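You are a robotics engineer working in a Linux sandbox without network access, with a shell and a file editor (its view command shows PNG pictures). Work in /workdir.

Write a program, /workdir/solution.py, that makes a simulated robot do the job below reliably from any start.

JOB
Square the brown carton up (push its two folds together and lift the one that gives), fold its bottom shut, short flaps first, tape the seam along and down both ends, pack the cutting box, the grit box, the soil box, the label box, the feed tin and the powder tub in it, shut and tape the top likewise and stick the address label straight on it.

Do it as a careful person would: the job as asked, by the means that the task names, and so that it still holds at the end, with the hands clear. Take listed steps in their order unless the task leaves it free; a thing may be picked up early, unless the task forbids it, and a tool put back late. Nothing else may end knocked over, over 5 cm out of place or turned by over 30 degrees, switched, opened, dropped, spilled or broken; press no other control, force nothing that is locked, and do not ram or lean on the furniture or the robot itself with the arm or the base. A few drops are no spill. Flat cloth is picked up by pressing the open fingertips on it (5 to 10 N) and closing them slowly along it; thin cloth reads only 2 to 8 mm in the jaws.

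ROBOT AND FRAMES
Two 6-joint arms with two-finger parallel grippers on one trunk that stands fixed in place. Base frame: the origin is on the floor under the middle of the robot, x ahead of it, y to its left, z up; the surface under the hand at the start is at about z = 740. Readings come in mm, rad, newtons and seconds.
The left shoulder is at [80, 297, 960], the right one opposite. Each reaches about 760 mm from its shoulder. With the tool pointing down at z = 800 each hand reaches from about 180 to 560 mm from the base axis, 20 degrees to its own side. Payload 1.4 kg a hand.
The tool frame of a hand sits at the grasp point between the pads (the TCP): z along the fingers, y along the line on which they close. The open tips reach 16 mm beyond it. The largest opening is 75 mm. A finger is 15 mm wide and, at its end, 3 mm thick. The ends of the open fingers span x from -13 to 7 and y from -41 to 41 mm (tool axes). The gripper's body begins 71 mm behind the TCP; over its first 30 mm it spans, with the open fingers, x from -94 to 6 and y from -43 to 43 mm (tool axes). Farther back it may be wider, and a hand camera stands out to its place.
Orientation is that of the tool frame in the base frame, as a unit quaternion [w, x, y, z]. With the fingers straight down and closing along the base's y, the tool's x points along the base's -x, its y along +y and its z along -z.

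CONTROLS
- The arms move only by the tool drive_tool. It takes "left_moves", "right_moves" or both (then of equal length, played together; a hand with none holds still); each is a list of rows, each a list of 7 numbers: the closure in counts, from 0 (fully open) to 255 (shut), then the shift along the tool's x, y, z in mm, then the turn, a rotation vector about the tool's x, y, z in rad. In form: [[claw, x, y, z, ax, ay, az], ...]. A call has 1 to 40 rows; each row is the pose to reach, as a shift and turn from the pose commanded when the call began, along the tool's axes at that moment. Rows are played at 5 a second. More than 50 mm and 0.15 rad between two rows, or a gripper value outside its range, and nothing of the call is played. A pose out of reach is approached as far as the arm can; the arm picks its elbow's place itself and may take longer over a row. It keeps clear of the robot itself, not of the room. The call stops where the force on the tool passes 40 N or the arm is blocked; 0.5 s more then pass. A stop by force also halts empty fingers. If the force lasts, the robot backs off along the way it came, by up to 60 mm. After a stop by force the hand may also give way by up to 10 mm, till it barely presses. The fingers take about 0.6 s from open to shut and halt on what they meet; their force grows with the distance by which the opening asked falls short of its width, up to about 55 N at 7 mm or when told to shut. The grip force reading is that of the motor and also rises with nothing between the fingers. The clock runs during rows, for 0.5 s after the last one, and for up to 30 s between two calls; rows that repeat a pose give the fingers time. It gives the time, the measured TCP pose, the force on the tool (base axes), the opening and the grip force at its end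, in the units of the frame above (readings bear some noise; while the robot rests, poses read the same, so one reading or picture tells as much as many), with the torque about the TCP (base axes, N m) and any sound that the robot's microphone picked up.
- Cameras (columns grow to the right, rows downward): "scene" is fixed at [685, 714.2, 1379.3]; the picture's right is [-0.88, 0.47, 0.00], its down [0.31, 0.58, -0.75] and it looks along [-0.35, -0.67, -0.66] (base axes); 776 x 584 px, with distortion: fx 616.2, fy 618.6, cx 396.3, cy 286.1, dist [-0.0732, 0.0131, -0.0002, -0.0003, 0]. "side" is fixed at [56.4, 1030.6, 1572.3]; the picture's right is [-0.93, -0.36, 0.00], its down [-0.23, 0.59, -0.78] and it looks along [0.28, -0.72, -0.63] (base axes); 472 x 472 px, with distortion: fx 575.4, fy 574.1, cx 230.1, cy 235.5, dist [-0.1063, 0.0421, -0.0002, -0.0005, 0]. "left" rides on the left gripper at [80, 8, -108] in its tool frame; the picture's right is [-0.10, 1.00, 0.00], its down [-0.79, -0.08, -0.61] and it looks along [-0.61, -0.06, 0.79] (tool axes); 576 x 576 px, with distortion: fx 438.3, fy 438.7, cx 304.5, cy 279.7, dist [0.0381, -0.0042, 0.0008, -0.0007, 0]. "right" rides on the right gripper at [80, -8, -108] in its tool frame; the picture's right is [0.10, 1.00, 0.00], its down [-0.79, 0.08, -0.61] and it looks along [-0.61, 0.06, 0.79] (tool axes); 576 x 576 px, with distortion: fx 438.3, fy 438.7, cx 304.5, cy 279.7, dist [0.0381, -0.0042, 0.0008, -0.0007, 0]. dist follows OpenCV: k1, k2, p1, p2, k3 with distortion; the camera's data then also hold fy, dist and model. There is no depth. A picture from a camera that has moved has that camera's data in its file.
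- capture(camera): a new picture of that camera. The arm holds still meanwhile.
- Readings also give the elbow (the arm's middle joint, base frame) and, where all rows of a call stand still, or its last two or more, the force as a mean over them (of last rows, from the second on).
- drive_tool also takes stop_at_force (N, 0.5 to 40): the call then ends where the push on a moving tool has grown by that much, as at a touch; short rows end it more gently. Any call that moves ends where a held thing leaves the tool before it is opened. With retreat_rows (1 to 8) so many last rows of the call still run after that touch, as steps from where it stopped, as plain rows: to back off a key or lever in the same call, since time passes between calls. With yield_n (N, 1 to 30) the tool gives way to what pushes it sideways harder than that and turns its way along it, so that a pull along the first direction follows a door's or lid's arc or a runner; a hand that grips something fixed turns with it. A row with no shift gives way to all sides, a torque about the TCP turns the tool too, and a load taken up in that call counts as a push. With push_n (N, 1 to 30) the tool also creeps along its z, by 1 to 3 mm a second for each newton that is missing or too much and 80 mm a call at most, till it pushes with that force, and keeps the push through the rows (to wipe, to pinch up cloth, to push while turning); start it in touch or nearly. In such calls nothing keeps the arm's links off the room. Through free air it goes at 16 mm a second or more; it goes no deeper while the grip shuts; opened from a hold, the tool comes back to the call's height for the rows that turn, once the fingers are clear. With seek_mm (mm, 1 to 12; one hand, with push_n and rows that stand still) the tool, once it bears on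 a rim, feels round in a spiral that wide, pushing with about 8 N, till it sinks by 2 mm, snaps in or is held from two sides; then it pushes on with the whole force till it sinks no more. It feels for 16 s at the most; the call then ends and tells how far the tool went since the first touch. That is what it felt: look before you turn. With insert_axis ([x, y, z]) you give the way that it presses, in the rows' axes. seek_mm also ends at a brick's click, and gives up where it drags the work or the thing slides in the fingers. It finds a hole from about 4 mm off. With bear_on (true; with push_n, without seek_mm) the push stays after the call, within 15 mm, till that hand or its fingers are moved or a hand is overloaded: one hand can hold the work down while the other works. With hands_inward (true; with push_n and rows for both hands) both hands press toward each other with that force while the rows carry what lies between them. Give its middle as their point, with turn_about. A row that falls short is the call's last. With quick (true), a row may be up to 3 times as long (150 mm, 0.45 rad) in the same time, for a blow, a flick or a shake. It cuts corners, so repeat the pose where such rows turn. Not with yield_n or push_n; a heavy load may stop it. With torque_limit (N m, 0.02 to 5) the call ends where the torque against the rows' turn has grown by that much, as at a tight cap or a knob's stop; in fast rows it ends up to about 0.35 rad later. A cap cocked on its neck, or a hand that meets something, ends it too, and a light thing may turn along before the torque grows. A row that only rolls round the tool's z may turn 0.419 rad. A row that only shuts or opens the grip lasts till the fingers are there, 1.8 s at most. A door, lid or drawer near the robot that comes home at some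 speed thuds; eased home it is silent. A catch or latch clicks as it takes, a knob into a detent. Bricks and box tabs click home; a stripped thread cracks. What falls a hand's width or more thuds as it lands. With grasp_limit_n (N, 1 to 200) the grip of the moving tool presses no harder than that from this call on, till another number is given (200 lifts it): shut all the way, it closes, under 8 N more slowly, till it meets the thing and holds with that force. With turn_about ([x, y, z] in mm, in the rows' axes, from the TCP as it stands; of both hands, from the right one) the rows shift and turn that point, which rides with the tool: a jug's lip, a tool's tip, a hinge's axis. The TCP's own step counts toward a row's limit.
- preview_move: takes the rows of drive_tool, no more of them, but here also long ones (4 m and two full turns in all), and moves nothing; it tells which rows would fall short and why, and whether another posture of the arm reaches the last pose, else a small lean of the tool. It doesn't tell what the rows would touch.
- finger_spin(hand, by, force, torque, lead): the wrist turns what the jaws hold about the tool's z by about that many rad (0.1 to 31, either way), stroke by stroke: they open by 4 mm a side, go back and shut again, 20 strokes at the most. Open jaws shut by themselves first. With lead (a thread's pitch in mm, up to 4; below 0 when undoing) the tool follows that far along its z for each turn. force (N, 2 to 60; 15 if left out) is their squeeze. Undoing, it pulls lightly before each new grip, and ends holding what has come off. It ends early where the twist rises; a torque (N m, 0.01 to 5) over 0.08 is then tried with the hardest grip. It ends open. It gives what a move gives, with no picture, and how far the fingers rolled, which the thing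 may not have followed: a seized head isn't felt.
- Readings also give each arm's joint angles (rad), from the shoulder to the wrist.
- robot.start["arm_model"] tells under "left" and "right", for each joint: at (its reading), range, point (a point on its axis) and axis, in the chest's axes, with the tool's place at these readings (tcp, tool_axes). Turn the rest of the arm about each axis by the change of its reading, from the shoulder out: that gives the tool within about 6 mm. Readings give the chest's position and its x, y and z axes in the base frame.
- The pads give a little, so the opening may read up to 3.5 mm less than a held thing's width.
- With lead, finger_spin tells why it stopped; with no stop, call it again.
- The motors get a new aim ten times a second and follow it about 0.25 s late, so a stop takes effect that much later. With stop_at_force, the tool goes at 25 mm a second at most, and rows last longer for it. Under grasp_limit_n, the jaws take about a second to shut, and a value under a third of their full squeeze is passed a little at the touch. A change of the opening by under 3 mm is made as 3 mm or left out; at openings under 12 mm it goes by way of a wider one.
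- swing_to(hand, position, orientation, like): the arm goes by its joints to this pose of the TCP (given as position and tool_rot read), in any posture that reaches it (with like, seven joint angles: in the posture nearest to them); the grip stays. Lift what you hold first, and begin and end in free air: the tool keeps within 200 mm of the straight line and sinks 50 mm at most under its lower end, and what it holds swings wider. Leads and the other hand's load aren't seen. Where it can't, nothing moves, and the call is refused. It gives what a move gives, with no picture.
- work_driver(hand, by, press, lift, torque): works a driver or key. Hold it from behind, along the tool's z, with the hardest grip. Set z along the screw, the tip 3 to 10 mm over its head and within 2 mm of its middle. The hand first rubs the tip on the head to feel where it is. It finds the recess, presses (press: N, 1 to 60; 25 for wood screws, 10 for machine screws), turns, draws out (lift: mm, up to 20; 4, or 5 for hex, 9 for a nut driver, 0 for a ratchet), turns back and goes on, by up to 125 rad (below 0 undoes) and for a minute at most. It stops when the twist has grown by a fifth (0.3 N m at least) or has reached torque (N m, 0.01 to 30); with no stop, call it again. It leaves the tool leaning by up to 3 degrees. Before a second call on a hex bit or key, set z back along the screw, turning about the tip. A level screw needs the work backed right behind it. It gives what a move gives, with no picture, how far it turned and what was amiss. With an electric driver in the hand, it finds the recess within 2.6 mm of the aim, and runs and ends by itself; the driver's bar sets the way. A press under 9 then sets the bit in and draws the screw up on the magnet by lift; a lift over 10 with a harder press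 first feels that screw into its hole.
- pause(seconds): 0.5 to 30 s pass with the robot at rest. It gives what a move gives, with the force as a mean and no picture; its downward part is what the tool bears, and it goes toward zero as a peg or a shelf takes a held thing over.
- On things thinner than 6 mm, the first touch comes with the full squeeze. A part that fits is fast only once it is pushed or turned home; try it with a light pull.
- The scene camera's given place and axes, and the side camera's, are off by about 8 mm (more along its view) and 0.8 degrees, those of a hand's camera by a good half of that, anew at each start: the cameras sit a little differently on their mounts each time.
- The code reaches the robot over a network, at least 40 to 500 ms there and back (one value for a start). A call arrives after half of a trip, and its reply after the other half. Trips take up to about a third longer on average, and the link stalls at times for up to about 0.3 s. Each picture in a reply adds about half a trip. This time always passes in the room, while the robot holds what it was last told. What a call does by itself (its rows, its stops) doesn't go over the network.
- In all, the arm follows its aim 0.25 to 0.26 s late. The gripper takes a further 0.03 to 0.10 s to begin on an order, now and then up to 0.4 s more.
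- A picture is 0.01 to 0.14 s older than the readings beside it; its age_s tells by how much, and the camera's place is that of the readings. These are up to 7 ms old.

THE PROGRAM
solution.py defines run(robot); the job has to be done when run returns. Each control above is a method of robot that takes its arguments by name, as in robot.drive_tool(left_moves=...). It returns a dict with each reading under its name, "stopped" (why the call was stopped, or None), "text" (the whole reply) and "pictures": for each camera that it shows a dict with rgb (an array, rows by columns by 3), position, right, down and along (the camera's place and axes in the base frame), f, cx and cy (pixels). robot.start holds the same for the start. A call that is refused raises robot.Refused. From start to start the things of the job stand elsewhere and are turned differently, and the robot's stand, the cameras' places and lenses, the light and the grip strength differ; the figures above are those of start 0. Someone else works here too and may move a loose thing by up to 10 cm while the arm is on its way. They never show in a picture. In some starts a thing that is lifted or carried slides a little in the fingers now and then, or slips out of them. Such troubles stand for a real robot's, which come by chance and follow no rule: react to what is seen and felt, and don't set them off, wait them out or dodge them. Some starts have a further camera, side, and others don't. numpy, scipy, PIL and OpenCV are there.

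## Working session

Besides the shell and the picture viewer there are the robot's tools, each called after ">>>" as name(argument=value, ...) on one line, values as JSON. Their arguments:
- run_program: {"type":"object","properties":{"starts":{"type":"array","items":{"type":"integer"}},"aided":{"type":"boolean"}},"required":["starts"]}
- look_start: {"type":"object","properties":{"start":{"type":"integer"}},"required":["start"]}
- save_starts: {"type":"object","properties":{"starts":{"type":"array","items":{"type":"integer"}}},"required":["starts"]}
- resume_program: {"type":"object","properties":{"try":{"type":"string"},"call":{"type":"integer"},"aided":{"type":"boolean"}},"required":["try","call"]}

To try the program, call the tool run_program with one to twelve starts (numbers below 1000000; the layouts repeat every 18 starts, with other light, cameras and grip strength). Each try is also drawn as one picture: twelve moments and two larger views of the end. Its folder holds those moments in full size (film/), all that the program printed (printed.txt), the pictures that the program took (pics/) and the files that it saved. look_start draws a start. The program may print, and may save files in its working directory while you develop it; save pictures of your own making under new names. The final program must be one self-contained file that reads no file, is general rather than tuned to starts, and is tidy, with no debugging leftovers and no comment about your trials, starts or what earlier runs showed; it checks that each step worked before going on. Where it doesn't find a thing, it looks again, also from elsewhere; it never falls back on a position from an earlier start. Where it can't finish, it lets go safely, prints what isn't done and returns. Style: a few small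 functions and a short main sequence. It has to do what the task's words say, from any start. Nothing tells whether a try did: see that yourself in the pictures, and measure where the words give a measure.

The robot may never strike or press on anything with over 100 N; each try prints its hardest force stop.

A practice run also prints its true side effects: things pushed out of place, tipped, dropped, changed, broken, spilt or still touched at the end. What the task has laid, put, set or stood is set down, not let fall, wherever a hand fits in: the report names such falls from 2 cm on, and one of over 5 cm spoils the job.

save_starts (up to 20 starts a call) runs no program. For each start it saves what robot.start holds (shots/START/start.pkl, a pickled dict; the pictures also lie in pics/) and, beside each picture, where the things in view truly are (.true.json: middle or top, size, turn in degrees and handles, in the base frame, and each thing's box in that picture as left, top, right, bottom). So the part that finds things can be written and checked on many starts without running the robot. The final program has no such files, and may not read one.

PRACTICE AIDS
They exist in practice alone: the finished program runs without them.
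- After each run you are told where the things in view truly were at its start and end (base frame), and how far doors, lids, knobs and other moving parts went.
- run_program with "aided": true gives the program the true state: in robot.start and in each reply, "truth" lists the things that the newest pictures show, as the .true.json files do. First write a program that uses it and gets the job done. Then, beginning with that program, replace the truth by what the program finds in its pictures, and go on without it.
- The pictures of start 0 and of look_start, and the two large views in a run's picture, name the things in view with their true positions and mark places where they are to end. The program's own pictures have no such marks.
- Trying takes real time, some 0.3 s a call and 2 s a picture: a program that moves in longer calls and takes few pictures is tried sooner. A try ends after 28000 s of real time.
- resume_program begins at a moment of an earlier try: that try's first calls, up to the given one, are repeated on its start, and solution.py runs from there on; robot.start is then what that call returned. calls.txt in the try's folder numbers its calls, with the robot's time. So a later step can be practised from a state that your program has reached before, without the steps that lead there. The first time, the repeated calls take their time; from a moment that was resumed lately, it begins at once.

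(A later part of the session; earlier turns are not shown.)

```bash
cd /workdir; cat src/j_pack.py
```

```text
# ---------------------------------------------------------------- packing

# The places in the carton: away from the robot, and along the seam.
GOODS = {'powder tub': (17, -93), 'label box': (-4, 26), 'feed tin': (54, -49),
         'soil box': (-52, -69), 'cutting box': (-57, 34), 'grit box': (53, 25)}


def spins(item):
    """The turns that leave an item as it is."""
    return pose(R=turn(Z, np.arange(0, 360, 20 if item.half[0] == item.half[1] else 180)))


def grips(item):
    """Hand poses in an item's frame, and how ill each suits."""
    length, width, height = item.half
    ways = A(list(itertools.product(np.r_[-56, -48, -42, -36, -30:31:10], np.unique(A([-1, -.5, 0, .5, 1]) * (length - 12) * (length > width)))))
    points = ways[:, 1:] * X + max(height - 12, 5) * Z
    return placed(points, turn(Y, ways[:, 0]) @ DOWN, (-1, 0, 7)), norm(ways / (50, 40)) ** 2


def reach_costs(rig, arm, poses, boxes, width):
    return rig.strain(arm, poses.reshape(-1, 4, 4), boxes, width=width, partner=False, point=BEYOND).reshape(poses.shape[:-2])


def open_for(item):
    return min(75, 2 * item.half[1] + 30)


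def table_holds(rig, arm, item, frames, room, rolls=(0,)):
    """For an item at each of the frames and each grip: the best hand pose and its cost."""
    rolls = np.repeat(rolls, len(spins(item)))
    stances = np.resize(spins(item), (len(rolls), 4, 4)) @ placed(5 * Z, turn(X, rolls), 5 * Z)
    poses = (frames[:, None] @ stances)[:, None] @ grips(item)[0][:, None]
    costs = np.maximum(*[reach_costs(rig, arm, moved(poses, lift * Z), room, open_for(item)) for lift in (0, 55)]) + (rolls / 8) ** 2
    return np.take_along_axis(poses, costs.argmin(2)[..., None, None, None], 2)[:, :, 0], costs.min(2)


def shaft(carton):
    """Thick walls round the inside of the open carton."""
    return [box(carton.wall(k) @ pose((15 - CARD / 2, 0, np.sign(carton.T[2, 2]) * FLAP / 2)), (30, (WIDTH, LENGTH)[k % 2], HEIGHT + FLAP))
            for k in range(4)]


def packing_paths(rig, arm, item, carton, boxes):
    """For each grip the best way down between the flaps to the item's place, and its cost."""
    (across, along), (_, width, height), frame = GOODS[item.name], item.half, level_frame(carton)
    side, rolls, (holds, dislike) = np.sign(across), A([0, 9, 18]), grips(item)
    edge = (across - side * width, along, TABLE + 9)
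    rests = frame @ placed(A(edge), turn(Y, -side * rolls), (-side * width, 0, -height)) @ pose(R=turn(Z, 90))
    finals = (rests[:, None] @ spins(item)).reshape(-1, 4, 4) @ holds[:, None]
    sides, ends = boxes + shaft(carton)[1::2], shaft(carton)[::2]
    costs = sum(reach_costs(rig, arm, finals, near, 2 * width + 8) for near in (sides, ends)) + np.repeat(rolls / 18, len(spins(item)))
    picks = np.argsort(costs, axis=1)[:, :2]
    finals, costs = np.take_along_axis(finals, picks[..., None, None], 1), np.take_along_axis(costs, picks, 1)
    lifts, shifts, leans = A([(220, 1, 1), (145, 1, .6), (85, 1, .2), (46, 0, 0), (0, 0, 0)]).T[..., None]
    outward = np.cross(unit(pos(frame) - (60, 300 * arm.side, 0)), Z)
    paths = A([pose(pos(finals)[:, :, None] + lifts * Z + shifts * times(ori(frame), (-.4 * across, shift, 0)),
                    rot(np.radians(lean * leans) * outward) @ ori(finals)[:, :, None]) for shift in (-20, 0, 20) for lean in (0, 25)])
    paths = np.moveaxis(paths, 0, 1).reshape(len(holds), -1, 5, 4, 4)
    costs = np.tile(costs, 6) + reach_costs(rig, arm, paths[:, :, :3], sides + ends, 2 * width + 8).max(2) + np.repeat([0, .3] * 3, 2)
    return paths[np.arange(len(holds)), costs.argmin(1)], costs.min(1) + dislike


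def spare_places(scene, item, keep_off, near, count):
    """Free places for an item on the table, those nearest to a point first, and how cramped they are."""
    spots = A(list(itertools.product(range(200, 681, 20), range(-100, 501, 20), (0,) if len(spins(item)) > 2 else (0, 45, 90, 135))), float)
    frames = flat_pose(spots, item.T[2, 3])
    points = apply(frames[:, None], rim(item.half))
    cramped = (np.maximum(0, 26 - clearance(points, scene.boxes(item.name), table=False).min(1)) / 8) ** 2
    cramped += (np.maximum(0, -clearance(points, keep_off, table=False).min(1)) / 4) ** 2 + (np.maximum(0, -scene.on_table(points).min(1)) / 4) ** 2
    cramped += norm(pos(frames) - near) / 200
    best = np.argsort(cramped)[:count // len(spins(item))]
    return frames[best], cramped[best]


def table_takes(rig, item, boxes):
    return {arm: table_holds(rig, arm, item, item.T[None], boxes, (0, -9, 9, -17, 17)) for arm in rig.arms}


def plan_shift(rig, scene, item, takes, keep_off, near, inward=None):
    """An arm, its grip and its path to a spare place, from where the item is easy to take again or to pack."""
    frames, cramped = spare_places(scene, item, keep_off, near, 200)
    puts, options = {arm: table_holds(rig, arm, item, frames, scene.boxes(item.name)) for arm in rig.arms}, []
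    onward = np.min([(puts[arm][1] + (inward[arm] if inward else grips(item)[1])).min(1) for arm in rig.arms], axis=0)
    for arm, (poses, costs) in takes.items():
        total = costs + puts[arm][1] + (onward + cramped)[:, None] + grips(item)[1]
        i, k = np.unravel_index(total.argmin(), total.shape)
        path = moved(puts[arm][0][i, k], A([[55], [1]]) * Z)
        options.append(Record(cost=total[i, k] + 4, arm=arm, grip=inv(item.T) @ poses[0, k], path=path, place=frames[i]))
    return cheapest(rig, scene, item, options)


def cheapest(rig, scene, item, plans):
    """The best of the plans, counting how hard it is for the arm to get from its rest to the item and on from there."""
    for plan in plans:
        over = moved(item.T @ plan.grip, 55 * Z)
        plan.cost += sum(min(40, rig.route(plan.arm, end, over, scene.boxes(item.name), False)[1] / 3) for end in (rest_pose(plan.arm), plan.path[0]))
    return min(plans, key=lambda plan: plan.cost)


def plan_packing(rig, scene, item):
    """An arm, its grip and its path into the carton, or else to a place from where the item can be packed."""
    takes, options, inward = table_takes(rig, item, scene.boxes(item.name)), [], {}
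    for arm, (poses, costs) in takes.items():
        paths, inward[arm] = packing_paths(rig, arm, item, scene.carton, scene.room(item.name) + packed_boxes(scene))
        k = (costs[0] + inward[arm]).argmin()
        options.append(Record(cost=costs[0, k] + inward[arm][k], arm=arm, grip=inv(item.T) @ poses[0, k], path=paths[k], place=None))
    best = cheapest(rig, scene, item, options)
    if best.cost < 15 + 10 * item.shifts:
        return best
    return min(best, plan_shift(rig, scene, item, takes, [], pos(scene.carton.T), inward), key=lambda plan: plan.cost)


def packed_boxes(scene):
    frame = level_frame(scene.carton)
    return [box(frame @ pose((*GOODS[name], TABLE + 8 + SIZES[name][2] / 2), turn(Z, 90)), A(SIZES[name]) - 8) for name in scene.packed]


def easiest(rig, scene, names):
    """The item that is easiest to take, with a liking for the order of the names."""
    def cost(item):
        return min((table_holds(rig, arm, item, item.T[None], scene.boxes(item.name), (0, -17, 17))[1][0] + grips(item)[1]).min()
                   for arm in rig.arms) + 2 * names.index(item.name)
    return min((scene.things[name] for name in names), key=cost)


def grasp(rig, scene, arm, name, grip, width, force):
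    """Takes a thing with the hand at a pose in its frame, if it is still in its place; otherwise finds it anew."""
    item, before = scene.things[name], scene.things[name].T

    def unmoved(seen):
        return seen and norm(pos(seen.T) - pos(before)) < 12 and apart(ori(seen.T), ori(before)) < 10
    arm.width, arm.point = min(75, width + 30), np.zeros(3)
    rig.travel(arm, moved(before @ grip, 55 * Z), scene.boxes(), rest=1)
    seen = refit([rig.shoot(arm.hand)], item)
    if unmoved(seen):
        item.T = between(before, seen.T, .7)
    elif unmoved(see_thing(rig, scene, name)):
        rig.travel(arm, moved(item.T @ grip, 55 * Z), scene.boxes())
    else:
        return False
    rig.move({arm: moved(item.T @ grip, 28 * Z)}, speed=80)
    rig.settle(arm, within=1.5, tries=2)
    rig.move({arm: item.T @ grip}, speed=50)
    rig.settle(arm, within=2, tries=1)
    rig.grip(arm, 0, grasp_limit_n=force)
    note('grip', name, arm.opening, width)  # DEV
    arm.least, arm.hold = width - 9, grip @ pose(pos(inv(item.T @ grip) @ arm.T) * (1, 0, 1))
    if -7 < arm.opening - width < 7 + 28 * abs(grip[2, 1]):
        arm.held = item
        return True
    rig.grip(arm, min(75, width + 30), grasp_limit_n=200)
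    rig.move({arm: moved(arm.aim, 55 * Z)})
    see_thing(rig, scene, name)
    return False


def let_go(rig, arm, width):
    arm.held, arm.load, arm.weight = None, [], 0
    rig.grip(arm, min(75, width), grasp_limit_n=200)


def find_dropped(rig, scene, arm):
    """Finds what has slipped out of a hand, in the carton or on the table."""
    item, T = arm.held, arm.T @ inv(arm.hold)
    item.T = flat_pose(A([*pos(T)[:2], heading(T[:3, 0])]), TABLE + item.half[2])
    let_go(rig, arm, 2 * item.half[1] + 8)
    over = (np.abs(apply(inv(scene.carton.T), pos(T))[:2]) < (LENGTH / 2, WIDTH / 2)).all()
    if over and item.name in GOODS and scene.carton.T[2, 2] < -.5:
        scene.packed.append(scene.things.pop(item.name).name)
    else:
        see_thing(rig, scene, item.name)


def ease_down(rig, arm, goal):
    """Lowers what is held; if it lands on a neighbour, feels round for the gap."""
    rig.move({arm: moved(goal, 12 * Z)}, speed=40, rest=1)
    for bearing in range(0, 720, 80):
        height = arm.T[2, 3] - goal[2, 3]
        if height < 19:
            break
        note('feel', round(height))  # DEV
        rig.move({arm: moved(goal, (height - 12) * Z + times(turn(Z, bearing), (8 + bearing / 60) * X))}, speed=40, rest=1)
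    rig.move({arm: moved(arm.aim, (max(goal[2, 3], arm.T[2, 3] - 19) - arm.aim[2, 3]) * Z)}, speed=40, rest=1)


def release(rig, arm, width):
    """Opens the jaws a little and draws them off; if the thing has come along, sets it down again and opens them wider."""
    at, jaws = moved(arm.aim, max(0, arm.T[2, 3] - arm.aim[2, 3] - 4) * Z), arm.aim[:3, 1]
    for play in (8, 18, 30):
        let_go(rig, arm, width + play)
        rig.move({arm: moved(at, np.outer((20, 50), Z) - 20 * jaws[2] * jaws)}, speed=70)
        if play < 30:
            rig.grip(arm, 0, grasp_limit_n=9)
            if arm.opening < 12:
                return let_go(rig, arm, 0)
            note('came along', arm.opening)  # DEV
            rig.move({arm: at}, speed=60)


def transfer(rig, scene, item, plan):
    """Takes an item and sets it down at the end of the plan's path."""
    arm, (length, width, height) = plan.arm, item.half
    park(rig, rig.other(arm), scene.boxes())
    note('cost', item.name[:4] + arm.hand[0] + ('' if plan.place is None else '>'), plan.cost)  # DEV
    if not grasp(rig, scene, arm, item.name, plan.grip, 2 * width, 9):
        return
    arm.load = [(*apply(inv(plan.grip), x * (length - width) * X), np.hypot(width, height)) for x in (-1, 0, 1)]
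    path = plan.path @ inv(plan.grip) @ arm.hold
    rig.move({arm: moved(arm.aim, 55 * Z)}, speed=100)
    rig.travel(arm, path[0], scene.boxes(item.name), speed=170)
    if plan.place is None:
        rig.move({arm: path[:-2]}, speed=90)
    rig.move({arm: path[-2]}, speed=60)
    rig.settle(arm, within=2, tries=2)
    ease_down(rig, arm, path[-1])
    release(rig, arm, 2 * width)
    if plan.place is None:
        rig.move({arm: path[-3::-1]}, speed=90)
        scene.packed.append(scene.things.pop(item.name).name)
    else:
        item.T, item.shifts = plan.place, item.shifts + scene.carton.flaps.any()


def packing_spot(scene):
    """A free place near the carton's own from where the left hand reaches all of its floor."""
    frames = moved(scene.spot, A(list(itertools.product(range(-40, 21, 10), range(0, 81, 10), [0]))))
    cost = norm(pos(frames) - pos(scene.spot)) / 40 + (np.maximum(0, norm(pos(frames) - (60, 300, 0)) - 478) / 12) ** 2
    cost += crowding(frames, rim(A([90, 125])), scene.room(*GOODS), 35) / 3 + crowding(frames, rim(A([90, 125])), scene.room(), 25)
    cost += crowding(frames, rim(A([90, 125])), [item for name, item in scene.things.items() if name in GOODS], 75) / 20
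    return frames[(cost + (np.maximum(0, 95 - scene.on_table(pos(frames))) / 8) ** 2).argmin()]


def pack(rig, scene):
    for _ in range(20):
        names = [name for name in GOODS if name in scene.things]
        if not names:
            return
        bring(rig, scene, 22, packing_spot(scene))
        item = easiest(rig, scene, names)
        transfer(rig, scene, item, plan_packing(rig, scene, item))
        see_carton(rig, scene, shift=40, flaps=10)
    raise Failed('not all goods are packed')


def working_zone(scene, goal):
    """Boxes round where the carton and the hands will pass."""
    flat = [box(T, (450, 200, 300)) for T in between(scene.carton.T, goal.T, (.5, 1))] + [box(goal.T, (510, 200, 120))]
    return flat + [box(scene.spot @ pose((x, y, TABLE)), (across, along, 200)) for x, y, across, along in ((-35, 0, 330, 290), (0, -5, 94, 354))]


def make_room(rig, scene):
    """Lays the gun ready and moves goods out of the carton's way."""
    fixed = scene.room(GUN, *GOODS)
    scene.spot = work_spot(scene, fixed)
    zone = working_zone(scene, elbow_room(scene, fixed))
    scene.handy = handy_place(rig, scene, zone)
    shift_gun(rig, scene, scene.handy)
    park(rig, rig.right, scene.boxes())
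    for _ in range(8):
        names = [name for name, item in scene.things.items() if name in GOODS and clearance(apply(item.T, rim(item.half)), zone, False).min() < -10]
        if not names:
            return
        item = easiest(rig, scene, names)
        plan = plan_shift(rig, scene, item, table_takes(rig, item, scene.boxes(item.name)), zone, pos(item.T))
        if norm(pos(plan.place) - pos(item.T)) < 15:
            return
        transfer(rig, scene, item, plan)
```

```bash
cd /workdir; cat src/g_turn.py; cat src/l_job.py
```

```text
# ---------------------------------------------------------------- turning the carton between both hands

def work_spot(scene, room):
    """A level frame, y along the seam, where the carton stands free and the hands reach it well."""
    spots = A(list(itertools.product(range(372, 443, 10), range(-100, 1, 10), range(130, 147, 4))), float)
    frames = pose(spots * (1, 1, 0), turn(Z, spots[:, 2] - 90))
    cost = norm((spots - (412, -60, 138)) / (15, 25, 5)) ** 2 + crowding(frames, rim(A([90, 125])), room, 35) / 3
    cost += crowding(frames, [(a, b, 0) for a in (-25, 25) for b in (-160, 150)], room, 22) / 3
    return frames[(cost + (np.maximum(0, 95 - scene.on_table(pos(frames))) / 8) ** 2).argmin()]


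def somersault(carton, place, degrees):
    """Stages from a carton on the table to one turned head over heels that stands at a place (a level frame, y along the seam)."""
    stages = [carton]
    level = pose(pos(carton.T), axes(Z, np.cross(carton.T[:3, 0] * np.sign(carton.T[1, 0]), Z)))
    own = ori(level).T @ ori(carton.T)
    parts = np.linspace(0, 1, int(abs(degrees) / 22) + 1)
    for part, lift in [(p, 28) for p in parts] + [(1, -1)]:
        frame = between(level, place, part)
        now = carton.but(T=pose(pos(frame) * (1, 1, 0), ori(frame) @ turn(Y, part * degrees) @ own))
        lowest = min(b.T[2, 3] - np.abs(b.T[2, :3]) @ b.half for b in now.panels())
        stages.append(now.but(T=moved(now.T, (TABLE + lift - lowest) * Z)))
    return stages


def level_frame(carton):
    """The frame on the table under the carton whose y runs along the seam."""
    return pose(pos(carton.T) * (1, 1, 0), axes(Z, np.cross(seam_of(carton), Z)))


def end_paths(rig, frames, room):
    """Paths and directions for shut fingertips that come to bear with one outer edge on the end walls, on the y axis of each frame."""
    paths, ways = {}, {}
    for arm in rig.arms:
        ways[arm] = -arm.side * frames[:, :3, 1]
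        places = pos(frames) - (LENGTH / 2 + CARD) * ways[arm]
        liking = [pointing(w, 40) + (np.maximum(0, .6 - np.abs(ORIENTATIONS[:, :, 1] @ w)) / .04) ** 2 for w in ways[arm]]
        stages = [(p, 10 * w, room + [box(T, (380, LENGTH + 2 * CARD, 380))], like) for p, w, T, like in zip(places, ways[arm], frames, liking)]
        near = (places[0] - 20 * ways[arm][0], .01 * ways[arm][0], *stages[0][2:])
        paths[arm] = fingertip_path(rig, arm, [near] + stages, 8)
    return paths, ways


def carry(rig, carton, place, room, plan, squeeze, degrees=0):
    """Takes the carton between the fingertips of both hands to a place, turning it about its seam on the way.

    The plan's rows are the part of the way, the fingertips' place across the seam and their height.
    """
    plan = A(plan, float)
    frames = between(level_frame(carton), place, plan[:, 0])
    paths, ways = end_paths(rig, frames @ pose(plan[:, 1:2] * X + (TABLE + plan[:, 2:]) * Z), room)
    forces = {arm: squeeze * way for arm, way in ways.items()}
    for arm, path in paths.items():
        arm.width, arm.point = 0, TIP
        rig.travel(arm, path[0], room + carton.panels())
    paths = at_stage(paths, slice(1, None))
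    rig.move({arm: moved(path[0], -7 * ways[arm][0]) for arm, path in paths.items()}, speed=50)
    rig.settle(*rig.arms, within=1.5, tries=2)
    rig.move(at_stage(paths, [0, 0]), {arm: [0 * Z, f[0]] for arm, f in forces.items()}, speed=30, rest=2)
    lead = dict.fromkeys(paths, 0)
    for i, frame in list(enumerate(frames))[1:]:
        rig.move({arm: moved(path[i], lead[arm]) for arm, path in paths.items()}, at_stage(forces, i), speed=50)
        if sum(arm.ahead @ ways[arm][i] for arm in paths) > 25:
            break
        misses, seam = A([arm.ahead + lead[arm] for arm in paths]), frame[:3, 1]
        misses -= np.outer((misses - misses.mean(0)) @ seam, seam)
        lead = {arm: lead[arm] - .6 * miss for arm, miss in zip(paths, misses)}
    rig.move({arm: [moved(arm.aim, -4 * ways[arm][-1]), moved(arm.aim, 25 * (Z - ways[arm][-1]))] for arm in paths}, dict.fromkeys(paths, 0 * Z), speed=60)
    T = place @ inv(frames[0]) @ carton.T
    return resting(carton.but(T=pose(pos(T), turn(place[:3, 1], degrees) @ ori(T))))


def stand_up(rig, carton, place, room):
    """Pinches the upper flap at its left edge, with the right hand as a stop across from it, and stands the tube on end."""
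    left, right = rig.arms
    stages = somersault(carton, place, 90)
    k = 1 if carton.T[2, 1] > 0 else 3
    F = carton.flap(k)
    side = np.sign(F[1, 1])
    choices = A(list(itertools.product((50, 58, 66), range(-20, 21, 10), (0, 6, 12))), float)
    tilts = np.r_[1, np.linspace(1, 0, len(stages) - 2), 0]
    paths = A([c.flap(k) @ pose(side * (LENGTH / 2 - 11) * Y + choices[:, :1] * Z, turn(X, side * choices[:, 1])
                                @ turn(Z, -side * tilt * choices[:, 2]) @ axes(-side * Y, -Z)) for c, tilt in zip(stages, tilts)])
    costs = A([rig.strain(left, T, room, width=26, partner=False, point=np.zeros(3)) for T in (*paths, paths[0] @ pose(-35 * Z))])
    best = (costs.max(0) + norm((choices - (66, 0, 0)) / (16, 20, 9)) ** 2).argmin()
    path, way = paths[:, best], -side * F[:3, 1]
    note('cost', 'pinch', costs[:, best].max())  # DEV
    edge, bulge = apply(F, (-12, -side * (LENGTH / 2 + 2), 55)), (-way @ ORIENTATIONS @ SHANK.T).max(1)
    stop = fingertip_path(rig, right, [(edge, -5 * way, room + carton.panels(), pointing(-Z, 20) + (np.maximum(0, bulge - 8) / 2) ** 2)])[0]
    left.width, left.point, right.width, right.point = 26, np.zeros(3), 0, TIP
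    rig.travel(right, moved(stop, 35 * way), room + carton.panels())
    rig.travel(left, moved(path[0], -45 * way), room + carton.panels())
    rig.move({left: moved(path[0], -38 * way), right: moved(stop, 4 * way)}, speed=40)
    rig.settle(left, right, within=1.5, tries=2)
    rig.move({left: path[0], right: stop}, {left: 5 * way, right: -5 * way}, speed=35)
    rig.grip(left, 0)
    rig.move({left: path[0], right: moved(stop, 50 * way + 20 * Z)}, {left: 0 * Z, right: 0 * Z})
    park(rig, right, room + carton.panels())
    left.weight, left.centre = 1.3, apply(inv(path[0]), pos(carton.T))
    for i in range(1, len(stages) - 1):
        rig.move({left: path[i]}, speed=100)
    left.weight = 0
    rig.move({left: path[-1]}, speed=40, rest=2)
    rig.grip(left, 26)
    rig.move({left: moved(path[-1], -45 * path[-1][:3, 2])}, speed=60)
    return resting(stages[-1].folded({upper_flaps(stages[-1])[0][0]: 16}))


def stands_at(carton, spot, within):
    now = level_frame(carton)
    return norm(pos(now) - pos(spot)) < within and apart(ori(now), ori(spot)) < within / 3


def bring(rig, scene, within, spot=None):
    """Slides the standing carton until it is near enough to a spot, its own if none is given."""
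    spot = scene.spot if spot is None else spot
    for _ in range(3):
        if stands_at(scene.carton, spot, within):
            return
        plan = [(part, 0, min(scene.carton.T[2, 3] - TABLE + 15, 115)) for part in (0, .5, .9, 1, 1)]
        see_carton(rig, scene, [carry(rig, scene.carton, spot, scene.room(), plan, 9 if scene.packed else 6)], corner=10)


def lead_flaps(rig, carton, utmost, last, room, choices, wide, narrow):
    """Each hand takes one of its choice of flaps from above between its jaws; they lead the carton to an utmost state and back to a last."""
    def toward(start, end, part):
        return Carton(between(start.T, end.T, part), *[(1 - part) * getattr(start, key) + part * getattr(end, key) for key in ('corner', 'flaps')])

    def holds(c, k):
        lean = ori(c.but(flaps=.55 * np.minimum(c.flaps, 0)).flap(k))
        return pose(apply(c.flap(k), ways[:, :1] * Y + (FLAP - wide / 9) * Z), lean @ turn(X, ways[:, 1]) @ axes(-Z, Y) @ turn(Z, ways[:, 2]))
    stages = [toward(carton, utmost, part) for part in (0, .33, .67, 1)] + [toward(utmost, last, .5), last]
    ways, paths = A(list(itertools.product(range(-60, 61, 30), range(-60, 61, 10), (0, 180))), float), {}
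    for arm, ks in list(zip(rig.arms, choices)) * 2:
        arm.width, arm.point = wide, np.zeros(3)
        options = A([np.concatenate([holds(c, k) for k in ks]) for c in stages])
        partner = paths.get(rig.other(arm), [False] * len(stages))
        costs = [rig.strain(arm, moved(options[i], lift * Z), room + stages[i].panels(), partner=partner[i])
                 for i, lift in [(i, 0) for i in range(len(stages))] + [(0, 38), (-1, 38)]]
        costs = np.max(costs, 0) + np.tile(norm(ways[:, :2] / (60, 40)) ** 2, len(ks))
        note('cost', 'lead', costs.min(), (costs.argmin() // len(ways), *ways[costs.argmin() % len(ways)]))  # DEV
        paths[arm] = options[:, costs.argmin()]
    for arm, path in paths.items():
        rig.travel(arm, moved(path[0], 38 * Z), room + carton.panels())
    rig.settle(*paths, within=2, tries=2)
    rig.move(at_stage(paths, 0), speed=50)
    rig.move(at_stage(paths, 0), widths=dict.fromkeys(paths, narrow), rest=3)
    rig.move(at_stage(paths, slice(1, 4)), speed=40, rest=6)
    rig.move(at_stage(paths, slice(4, None)), speed=40, rest=2)
    rig.move(at_stage(paths, -1), widths=dict.fromkeys(paths, 30), rest=1)
    rig.move({arm: moved(arm.aim, 38 * Z) for arm in paths}, speed=60)
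    return last


def straighten_flaps(rig, scene):
    """Bends the long flaps outward if one leans in over the short ones."""
    carton, longs = scene.carton, upper_flaps(scene.carton)[1]
    if carton.flaps[longs].max() > 9:
        leaning = carton.folded({k: max(20, carton.flaps[k] - 8) for k in longs})
        spread, upright = [carton.folded(dict.fromkeys(longs, bend)) for bend in (-60, -3)]
        see_carton(rig, scene, [lead_flaps(rig, leaning, spread, upright, scene.room(), (longs[1:], longs[:1]), 75, 20)], corner=10, flaps=15)


def true_up(rig, scene):
    """Gets the open tube square and on its spot by its flaps, since it may collapse under a push on its ends."""
    for past in (97, 103, 136, 136):
        carton, corner = scene.carton, scene.carton.corner
        if carton.flaps.max() > 35 or abs(corner - 90) < 4.5 and stands_at(carton, scene.spot, 20):
            return
        shorts, longs = upper_flaps(carton)
        squared = carton.but(T=scene.spot @ inv(level_frame(carton)) @ carton.T, corner=91.)
        utmost = squared.but(corner=136 if corner < 70 else past if corner < 86 else 90)
        lead_flaps(rig, carton, utmost, squared, scene.room(), (longs[1:], (longs[0], shorts[1])), 30, 0)
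        see_carton(rig, scene, [squared, carton], corner=15, flaps=8)
    raise Failed('the standing carton does not stay square')


def stand_on_end(rig, scene):
    if scene.carton.corner < 84:
        square_up(rig, scene)
    standing = stand_up(rig, scene.carton, scene.spot @ pose(14 * Y), scene.room())
    if see_carton(rig, scene, [standing, scene.carton], corner=8, flaps=12).T[2, 2] < .5:
        raise Failed('the carton still lies on its side')


# Lifted by its near side, the carton swings on to the far one; lifted low by its open end, it swings on to its bottom.
LAYING_OVER = (0, -62, 141), (.4, -54, 168), (.8, -40, 195), (1, -25, 216), (1, -20, 216), (1, -12, 182), (1, 5, 150)
RIGHTING = (0, -43, 52), (.3, -43, 76), (.7, -38, 98), (1, -32, 110), (1, -30, 100), (1, -30, 90)


def tape_on_top(shots, carton):
    top = level_frame(carton) @ pose((TABLE + HEIGHT + FLAP) * Z)
    return fit(shots, lambda n: [outline('tape', top @ flat_pose(n, 0), (48, LENGTH), 6)], (0, 0, 0), (15, 0, 5), (1, 1, .5), (7, 4))[1] > .15


def see_turned(rig, scene, expected):
    """Finds the carton with its bottom taped; if it stands, the tape tells which end is up."""
    carton = see_carton(rig, scene, expected, flaps=10)
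    if abs(carton.T[2, 2]) > .5 and tape_on_top(scene.shots, carton) != (carton.T[2, 2] > 0):
        other_way = resting(carton.but(T=pose(pos(carton.T), turn(seam_of(carton), 180.) @ ori(carton.T)), flaps=expected[0].flaps))
        carton = fit_carton(scene.shots, [other_way], 20, 5, flaps=10) or other_way
    scene.carton = resting(carton.folded(dict.fromkeys(range(4), 90)))


def turn_over(rig, scene):
    for attempt in range(5):
        carton = scene.carton
        if carton.T[2, 2] < -.5:
            return
        plan, squeeze = (LAYING_OVER, 9) if carton.T[2, 2] > .5 else (RIGHTING, 8 - attempt)
        see_turned(rig, scene, [carry(rig, carton, scene.spot, scene.room(), plan, squeeze, 90), carton])
    raise Failed('the carton does not come upright')


# ---------------------------------------------------------------- the job

STEPS = (make_room, square_up, stand_on_end, fold_in, seal, turn_over, pack, fold_in, seal, put_gun_back, label_carton)


def clear_hands(rig, scene):
    """Takes both hands off the work, lays the gun down if it is held, and parks the arms."""
    for arm in rig.arms:
        if arm.force.any():
            rig.move({arm: [arm.aim, moved(arm.aim, 30 * Z - 30 * arm.aim[:3, 2])]}, {arm: 0 * Z}, speed=80)
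    for arm in rig.arms:
        if arm.held and arm.held.name == GUN and arm.opening > arm.least:
            leave_gun(rig, scene, arm.held.T)
        elif arm.held:
            find_dropped(rig, scene, arm)
    for arm in rig.arms:
        park(rig, arm, scene.boxes())


def states_of(carton):
    """The states in which a step that was broken off may have left the carton."""
    if abs(carton.T[2, 2]) < .5:
        return [carton] + [carton.but(corner=corner) for corner in (2., 30., 60., 90.) if not carton.flaps.max() > 45]
    shorts, longs = upper_flaps(carton)
    shut = [carton.folded(dict(zip(shorts + longs, (88, 88, *pair)))) for pair in ((45, 0), (0, 45), (45, 45), (90, 90))]
    askew = [carton.but(corner=corner, flaps=(0,) * 8) for corner in (25., 45., 65., 90., 120.) if carton.T[2, 2] > 0]
    return [carton] + shut + askew + [carton.folded({k: 30}) for k in longs]


def persist(rig, scene, step):
    """Does a step; if it fails, clears the hands, looks at the carton and begins it again."""
    for attempt in range(6):
        try:
            if attempt:
                clear_hands(rig, scene)
                see_carton(rig, scene, states_of(scene.carton), corner=10, flaps=15)
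            return step(rig, scene)
        except (Failed, ValueError, rig.robot.Refused) as trouble:
            print('Trouble:', trouble)
    raise Failed(f'"{title(step)}" keeps failing')


def title(step):
    return step.__name__.replace('_', ' ')


def run(robot):
    rig, scene, todo = Rig(robot), None, list(STEPS)
    try:
        scene = find_things(rig)
        while todo:
            persist(rig, scene, todo[0])
            todo.pop(0)
    except (Failed, ValueError, robot.Refused) as trouble:
        print(f'Given up because {trouble}. Not done:', ', '.join(map(title, todo)))
    if scene:
        with contextlib.suppress(Failed, robot.Refused):
            clear_hands(rig, scene)
```

```bash
cd /workdir; ls /tmp/logs171; ls runs | tail -8; for f in /tmp/logs171/*; do head -3 $f | cut -c1-200; done; cat dev/show.py; cat dev/strip.py
```

```text
log_28345.txt
log_28357.txt
log_28361.txt
log_28369.txt
log_28377.txt
log_28385.txt
170_start81
170_start82
171_start83
171_start84
171_start85
171_start86
171_start87
171_start88
  c66 at 319 -122 h90 k2 | guess 111 7 0 r0 | seen 0 0 0 r0 k0 q89/31
    [align scene 1 -3 0 -2 -1 -5 49] [board -5 80 0 69]
=== 11-5533 cams ['scene'] y-505 worst 2 near 171
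  c66 at 313 -172 h90 k2 | guess 117 57 0 r0 | seen 0 0 0 r0 k0 q91/31
    [align scene -2 1 -2 1 3 5 48] [board -9 59 0 66]
=== 15-1029 cams ['scene'] y676 worst 2 near 155
  c66 at 522 -216 h91 k2 | guess -92 101 0 r1 | seen 0 0 0 r0 k0 q90/31
    [align scene 1 0 3 0 0 2 55] [board -5 -7 0 64]
=== 13-929 cams ['scene'] y453 worst 2 near 345
  c66 at 412 -156 h66 k2 | guess 18 41 0 r24 | seen 0 0 0 r0 k0 q87/31
    [align scene 0 -1 1 0 0 -1 48] [board -7 -4 0 61]
=== 14-7551 cams ['scene'] y-389 worst 4 near 292
  c66 at 384 -142 h84 k2 | guess 46 27 0 r6 | seen 0 0 0 r0 k0 q87/31
    [align scene -3 -3 -17 1 -5 12 39] [board -5 48 0 52]
=== 16-6603 cams ['scene'] y-557 worst 2 near 264
  c66 at 416 -122 h90 k2 | guess 14 7 0 r0 | seen 0 0 0 r0 k0 q92/31
    [align scene 3 -2 7 -3 -2 -2 49] [board -6 60 0 64]
=== 12-7520 cams ['scene'] y692 worst 2 near 256
import glob,re,sys
for f in sorted(glob.glob('/workdir/dev/log*.txt')):
    s=open(f).read()
    s=re.sub(r'\[tape( [5-9]{2}){8}\]','[T]',s); s=re.sub(r'\[gun [^\]]*\] ?',lambda m:m[0] if max(map(abs,map(int,m[0].strip('[] ').split()[1:5])))>6 else '',s)
    s=re.sub(r' ?c\d+(\([^)]*\))?(?= |\n)(?! at)','',s); s=re.sub(r' ?\b\w+>?:\d(\([^)]*\))?(?= |\n)','',s); s=re.sub(r' ?\[[a-z ]+ \d+ e-?[0-5] -?[0-5] -?[0-5] q\d+/\d+\]','',s)
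    s=re.sub(r'  c\d+ at[^\n]*seen -?[0-3] -?[0-3] -?[0-4] r[01] [^\n]*\n',lambda m:'' if max(map(abs,map(int,re.search(r'guess (\S+) (\S+)',m[0]).groups())))<25 else m[0],s)
    s=re.sub(r'(left|right) hand the arm would meet the (other arm|robot.s body)',lambda m:m[1][0]+('-arm' if 'other' in m[2] else '-body'),s)
    s=re.sub(r'(\[ahead [^\]]*\] ?){5}',lambda m:m[0] if max(abs(int(x)) for x in re.findall(r'(-?\d+)\]',m[0]))>10 else '',s); s=re.sub(r'(\[(align|board)[^\]]*\] ?)|c55 at.*\n|\[wall -?\d( -?\d+ rip)?\] ?|<\d+ snap> ?| real.*|roll:\d+\(136 -57 48\)| cams| y-?\d+ worst','',s)
    s=re.sub(r'((<\d+ [lr]-\w+> ?){3})(<\d+ [lr]-\w+> ?)+',r'\1.. ',s); s=re.sub(r'\] \[feel','',s)
    s=re.sub(r'\n(\d+) \w+ @',r' |\1@',s); s=re.sub(r'\n? {2,}',' ',s); s=re.sub(r'\n\s*\n','\n',s); print(s.strip())
import sys,glob,cv2,numpy as np,os
d=f'/workdir/runs/{sys.argv[1]}'; lo,hi=int(sys.argv[2]),int(sys.argv[3]); cams=sys.argv[4].split(','); H=int(sys.argv[5]) if len(sys.argv)>5 else 220
fs=sorted(glob.glob(d+'/pics/*.png'),key=lambda f:int(os.path.basename(f).split('_')[0])); ims=[]
for f in fs:
    n,c=os.path.basename(f)[:-4].split('_')
    if lo<=int(n)<=hi and c in cams:
        i=cv2.imread(f); h,w=i.shape[:2]
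        i=i[h//6:h*5//6,w//2-h//3:w//2+h//3] if c in('scene',) else i
        i=cv2.resize(i,(H,H),interpolation=cv2.INTER_AREA); cv2.putText(i,n,(4,18),0,.6,(0,255,255),2); ims.append(i)
C=1500//H
while len(ims)%C and len(ims)>C: ims.append(ims[0]*0)
cv2.imwrite('/workdir/pics/a.png',np.vstack([np.hstack(ims[i:i+C]) for i in range(0,len(ims),C)])); print(len(ims))
```

```bash
cd /workdir; sed -n 130,175p runs/171_start88/calls.txt | cut -c1-220
```

```text
130 247.6 s drive_tool
131 252.3 s pause
132 255.0 s drive_tool
133 256.3 s drive_tool
134 258.7 s drive_tool
135 258.8 s capture
136 263.2 s drive_tool
137 263.4 s capture
138 263.6 s capture
139 266.6 s pause
140 273.1 s drive_tool
141 280.3 s drive_tool
142 281.8 s drive_tool
143 282.9 s drive_tool
144 283.9 s drive_tool
145 285.9 s drive_tool
146 287.6 s drive_tool
147 288.9 s drive_tool
148 291.9 s drive_tool
149 293.0 s drive_tool
150 294.7 s drive_tool
151 296.4 s drive_tool
152 298.0 s drive_tool
153 299.7 s drive_tool
154 301.5 s drive_tool
155 303.2 s drive_tool
156 304.7 s drive_tool
157 309.5 s drive_tool
158 309.6 s capture
159 315.1 s drive_tool
160 315.2 s capture
161 315.5 s capture
162 325.1 s drive_tool
163 325.2 s capture
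164 332.6 s drive_tool
165 332.8 s capture
166 333.0 s capture
167 350.6 s drive_tool
168 350.7 s capture
169 357.7 s drive_tool
170 357.9 s capture
171 358.1 s capture
172 382.2 s drive_tool
173 386.9 s drive_tool
174 390.7 s drive_tool
175 390.8 s capture
```

```bash
cd /workdir; grep -v '^    \[align' /tmp/logs171/log_28385.txt | head -40 | cut -c1-400; echo; grep -l '=== 16' /tmp/logs171/*; ls runs/171_start88/film; python3 dev/strip.py 171_start88 128 175 scene,left,right 300
```

```text
  c66 at 416 -122 h90 k2 | guess 14 7 0 r0 | seen 0 0 0 r0 k0 q92/31
=== 12-7520 cams ['scene'] y692 worst 2 near 256
0 make_room @67
    gun:1(100 0 -16 0) [tape gu 69 e4 3 2 q38/1]
1 square_up @83
    c88 [ahead 2 4] [ahead 34 2] [ahead 62 4] [ahead 88 0] [ahead 100 0] c116(415 -145 h87 k88)
2 stand_on_end @117
  c137 at 410 -62 h139 k87 f[1 1 12 1 0 0 0 0] | guess -9 11 0 r1 | seen 1 2 0 r0 k1 f[2 0 3 2] q77/3
3 fold_in @138
    tip:9 tip:6 tip:5 c155(407 -58 h138 k88 f100 -2 100 -1)
4 seal @156
    tip:4 tip:4 c171(412 -64 h139 k92 f92 90 94 90) [gun 2 1 -5 0 61] [gun 1 0 0 0 74] [wall -2] roll:25(136 -57 48) roll:2(-60 0 78) [wall -1 9 rip] <207 snap> c220 [tape 99 99 99 99 99 99 96 99]
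5 turn_over @223
    tip:5
  c238 at 370 -77 h146 k92 f[90 90 92 90 0 0 0 1] | guess 42 17 0 r8 | seen 2 2 0 r0 k0 q81/3
    tip:6 c255
6 pack @256
    c271 powdl:4 [powder  274 e-9 -5 0 q28/1] c296 label:6 c318 feedl:7 [feed ti 321 e3 2 0 q38/1] c344 soill:10 [soil bo 347 e10 -24 -90 q24/1] c371 cuttl:11 c393 gritl:9 c420
7 fold_in @421
    tip:8 tip:5 tip:5 c440(393 -59 h137 k92 f72 0 75 0)
8 seal @441
    tip:17 c466(396 -54 h135 k92 f90 90 90 85) [gun 6 -1 -4 0 60] [gun 1 0 0 1 73] [wall 0] roll:40(136 -57 48) roll:2(-60 0 78) tip:6 [wall 1 8 rip] <500 snap> router:15 c512 [tape 99 99 99 99 99 99 99 99]
9 put_gun_back @515
    pick:0(26 0) lay:0(385 15 99) tip:7
  c530 at 395 15 h99 k92 f[90 90 90 90 90 90 90 90] | guess -10 0 0 r0 | seen 0 2 0 r1 k-1 f[0 0 0 0] q80/3
    gun:1(100 0 -16 0) [tape gu 532 e4 3 1 q36/1] [tape gu 548 e0 4 -2 q22/2]
10 label_carton @549
    pick:0(26 0) [label 2 4 -1 12 q60] c592 [label 3 -2 1 q70]
DONE 
  end @598 sim 1143 real 997 cpu 100 mem 596

/tmp/logs171/log_28377.txt
00_0s.png
01_55s.png
02_97s.png
03_178s.png
04_264s.png
05_358s.png
06_476s.png
07_605s.png
08_693s.png
09_782s.png
10_910s.png
11_990s.png
5
```

View /workdir/pics/a.png

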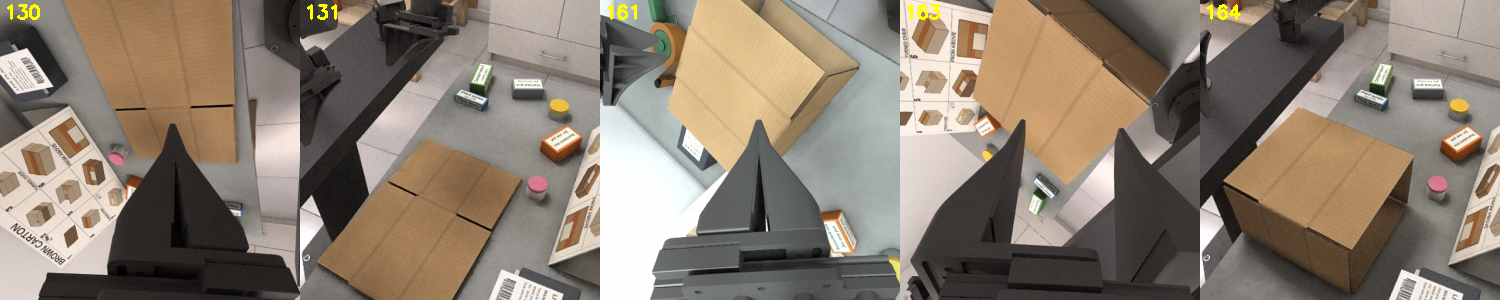

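```bash
cd /workdir; grep -v '^    \[align' /tmp/logs171/log_28377.txt | head -40 | cut -c1-600; ls runs/171_start88/pics | grep png | tr '\n' ' ' | cut -c1-1500; ls runs/171_start88
```

```text
  c66 at 384 -142 h84 k2 | guess 46 27 0 r6 | seen 0 0 0 r0 k0 q87/31
=== 16-6603 cams ['scene'] y-557 worst 2 near 264
0 make_room @67
    gun:0(100 0 -8 0) [tape gu 69 e5 2 1 q38/1] [tape gu 84 e4 3 2 q36/2] powdr>:6 [powder  87 e1 3 0 q35/1]
1 square_up @104
    c109 [ahead 2 3] [ahead 34 2] [ahead 62 5] [ahead 88 1] [ahead 100 0] c138(381 -144 h83 k88)
2 stand_on_end @139
  c161 at 346 44 h11 k70 f[0 -1 9 -1 0 0 0 0] | guess 56 -94 20 r168 | seen 2 -11 20 r179 k21 f[12 -7 8 3] q21/3
  c161 at 346 44 h11 k70 f[0 -1 9 -1 0 0 0 0] | guess 56 -94 20 r168 | seen -5 29 20 r132 k22 f[-7 -9 8 3] q23/3
  c161 at 346 44 h11 k70 f[0 -1 9 -1 0 0 0 0] | guess 56 -94 20 r168 | seen -38 -42 -28 r105 k11 q21/3
  c166 at 346 44 h11 k70 f[0 -1 9 -1 0 0 0 0] | guess 56 -94 20 r168 | seen -4 -1 20 r149 k31 f[-5 7 10 -3] q20/6
  c166 at 346 44 h11 k70 f[0 -1 9 -1 0 0 0 0] | guess 56 -94 20 r168 | seen 11 -11 -22 r109 k19 q26/6
  c166 at 346 44 h11 k70 f[0 -1 9 -1 0 0 0 0] | guess 56 -94 20 r168 | seen -49 -39 -20 r98 k29 q19/6
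  c171 at 346 44 h11 k70 f[0 -1 9 -1 0 0 0 0] | guess 56 -94 20 r168 | seen -6 0 20 r178 k19 f[3 -18 22 12] q19/9
  c171 at 346 44 h11 k70 f[0 -1 9 -1 0 0 0 0] | guess 56 -94 20 r168 | seen 11 -12 -22 r109 k19 q26/9
  c171 at 346 44 h11 k70 f[0 -1 9 -1 0 0 0 0] | guess 56 -94 20 r168 | seen 10 -11 20 r168 k16 f[-4 6 20 -10] q33/9
Trouble: the carton is not seen
  c178 at 346 44 h11 k70 f[0 -1 9 -1 0 0 0 0] | guess 56 -94 20 r168 | seen -11 -14 20 r175 k6 f[18 -7 14 33] q28/3
  c178 at 346 44 h11 k70 f[0 -1 9 -1 0 0 0 0] | guess 56 -94 20 r168 | seen -12 46 20 r131 k18 f[97 38 83 42] q26/3
  c178 at 346 44 h11 k70 f[0 -1 9 -1 0 0 0 0] | guess 56 -94 20 r168 | seen 11 -7 20 r167 k15 f[-3 8 -2 24] q38/3
  c183 at 346 44 h11 k70 f[0 -1 9 -1 0 0 0 0] | guess 56 -94 20 r168 | seen -10 -20 20 r175 k9 f[19 8 12 3] q23/6
  c183 at 346 44 h11 k70 f[0 -1 9 -1 0 0 0 0] | guess 56 -94 20 r168 | seen 4 -1 20 r150 k27 f[8 9 10 16] q23/6
  c183 at 346 44 h11 k70 f[0 -1 9 -1 0 0 0 0] | guess 56 -94 20 r168 | seen 25 -10 20 r165 k22 f[6 41 16 6] q39/6
  c188 at 346 44 h11 k70 f[0 -1 9 -1 0 0 0 0] | guess 56 -94 20 r168 | seen -9 -17 20 r176 k9 f[21 -4 14 41] q23/9
  c188 at 346 44 h11 k70 f[0 -1 9 -1 0 0 0 0] | guess 56 -94 20 r168 | seen 6 -45 20 r131 k19 f[-9 -13 23 23] q23/9
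  c188 at 346 44 h11 k70 f[0 -1 9 -1 0 0 0 0] | guess 56 -94 20 r168 | seen 18 -10 20 r167 k19 f[80 34 78 69] q34/9
Trouble: the carton is not seen
  c195 at 346 44 h11 k70 f[0 -1 9 -1 0 0 0 0] | guess 56 -94 20 r168 | seen -10 -15 20 r175 k6 f[18 -5 14 34] q28/3
  c195 at 346 44 h11 k70 f[0 -1 9 -1 0 0 0 0] | guess 56 -94 20 r168 | seen -11 46 20 r132 k18 f[73 39 78 18] q29/3
  c195 at 346 44 h11 k70 f[0 -1 9 -1 0 0 0 0] | guess 56 -94 20 r168 | seen 10 -8 20 r167 k15 f[-2 6 7 30] q37/3
  c200 at 346 44 h11 k70 f[0 -1 9 -1 0 0 0 0] | guess 56 -94 20 r168 | seen 3 -1 20 r150 k27 f[7 9 4 -1] q23/6
  c200 at 346 44 h11 k70 f[0 -1 9 -1 0 0 0 0] | guess 56 -94 20 r168 | seen 2 -22 20 r159 k40 f[-2 16 -2 8] q23/6
  c200 at 346 44 h11 k70 f[0 -1 9 -1 0 0 0 0] | guess 56 -94 20 r168 | seen -12 -17 20 r174 k5 f[-7 0 -11 16] q31/6
  c205 at 346 44 h11 k70 f[0 -1 9 -1 0 0 0 0] | guess 56 -94 20 r168 | seen -9 -19 20 r175 k8 f[23 4 13 40] q22/9
  c205 at 346 44 h11 k70 f[0 -1 9 -1 0 0 0 0] | guess 56 -94 20 r168 | seen 5 -42 20 r130 k17 f[94 -8 84 38] q22/9
  c205 at 346 44 h11 k70 f[0 -1 9 -1 0 0 0 0] | guess 56 -94 20 r168 | seen 9 -10 20 r167 k16 f[-2 6 21 -4] q35/9
Trouble: the carton is not seen
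  c212 at 346 44 h11 k70 f[0 -1 9 -1 0 0 0 0] | guess 56 -94 20 r168 | seen -3 -26 20 r159 k45 f[5 9 -5 8] q25/3
  c212 at 346 44 h11 k70 f[0 -1 9 -1 0 0 0 0] | guess 56 -94 20 r168 | seen -11 47 20 r131 k18 f[79 38 87 22] q27/3
  c212 at 346 44 h11 k70 f[0 -1 9 -1 0 0 0 0] | guess 56 -94 20 r168 | seen 11 -7 20 r167 k15 f[-1 7 9 35] q38/3
000_left.png 000_right.png 000_scene.png 000_side.png 006_right.png 008_right.png 011_right.png 013_right.png 016_right.png 018_right.png 020_right.png 023_right.png 026_right.png 028_right.png 031_right.png 033_right.png 036_right.png 038_right.png 041_right.png 045_left.png 047_left.png 049_left.png 052_left.png 054_left.png 057_left.png 059_left.png 062_left.png 064_left.png 067_left.png 069_left.png 071_left.png 074_left.png 076_left.png 079_left.png 081_scene.png 085_right.png 101_right.png 102_scene.png 105_right.png 127_left.png 130_right.png 131_scene.png 161_left.png 163_right.png 164_scene.png 186_left.png 189_right.png 190_scene.png 192_left.png 195_right.png 196_scene.png 198_left.png 201_right.png 202_scene.png 207_left.png 209_right.png 210_scene.png 213_left.png 215_right.png 216_scene.png 219_left.png 221_right.png 222_scene.png 227_left.png 229_right.png 230_scene.png 233_left.png 235_right.png 236_scene.png 239_left.png 241_right.png 242_scene.png 247_left.png 249_right.png 250_scene.png 252_left.png 255_right.png 256_scene.png 258_left.png 261_right.png 262_scene.png 267_left.png 269_right.png 270_scene.png 272_left.png 274_right.png 275_scene.png 277_left.png 279_right.png 280_scene.png 284_left.png 287_right.png 288_scene.png 290_left.png 292_right.png 293_scene.png 295_left.png 297_right.png 298_scene.png 
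calls.txt
film
film.png
pics
printed.txt
solution.py
```

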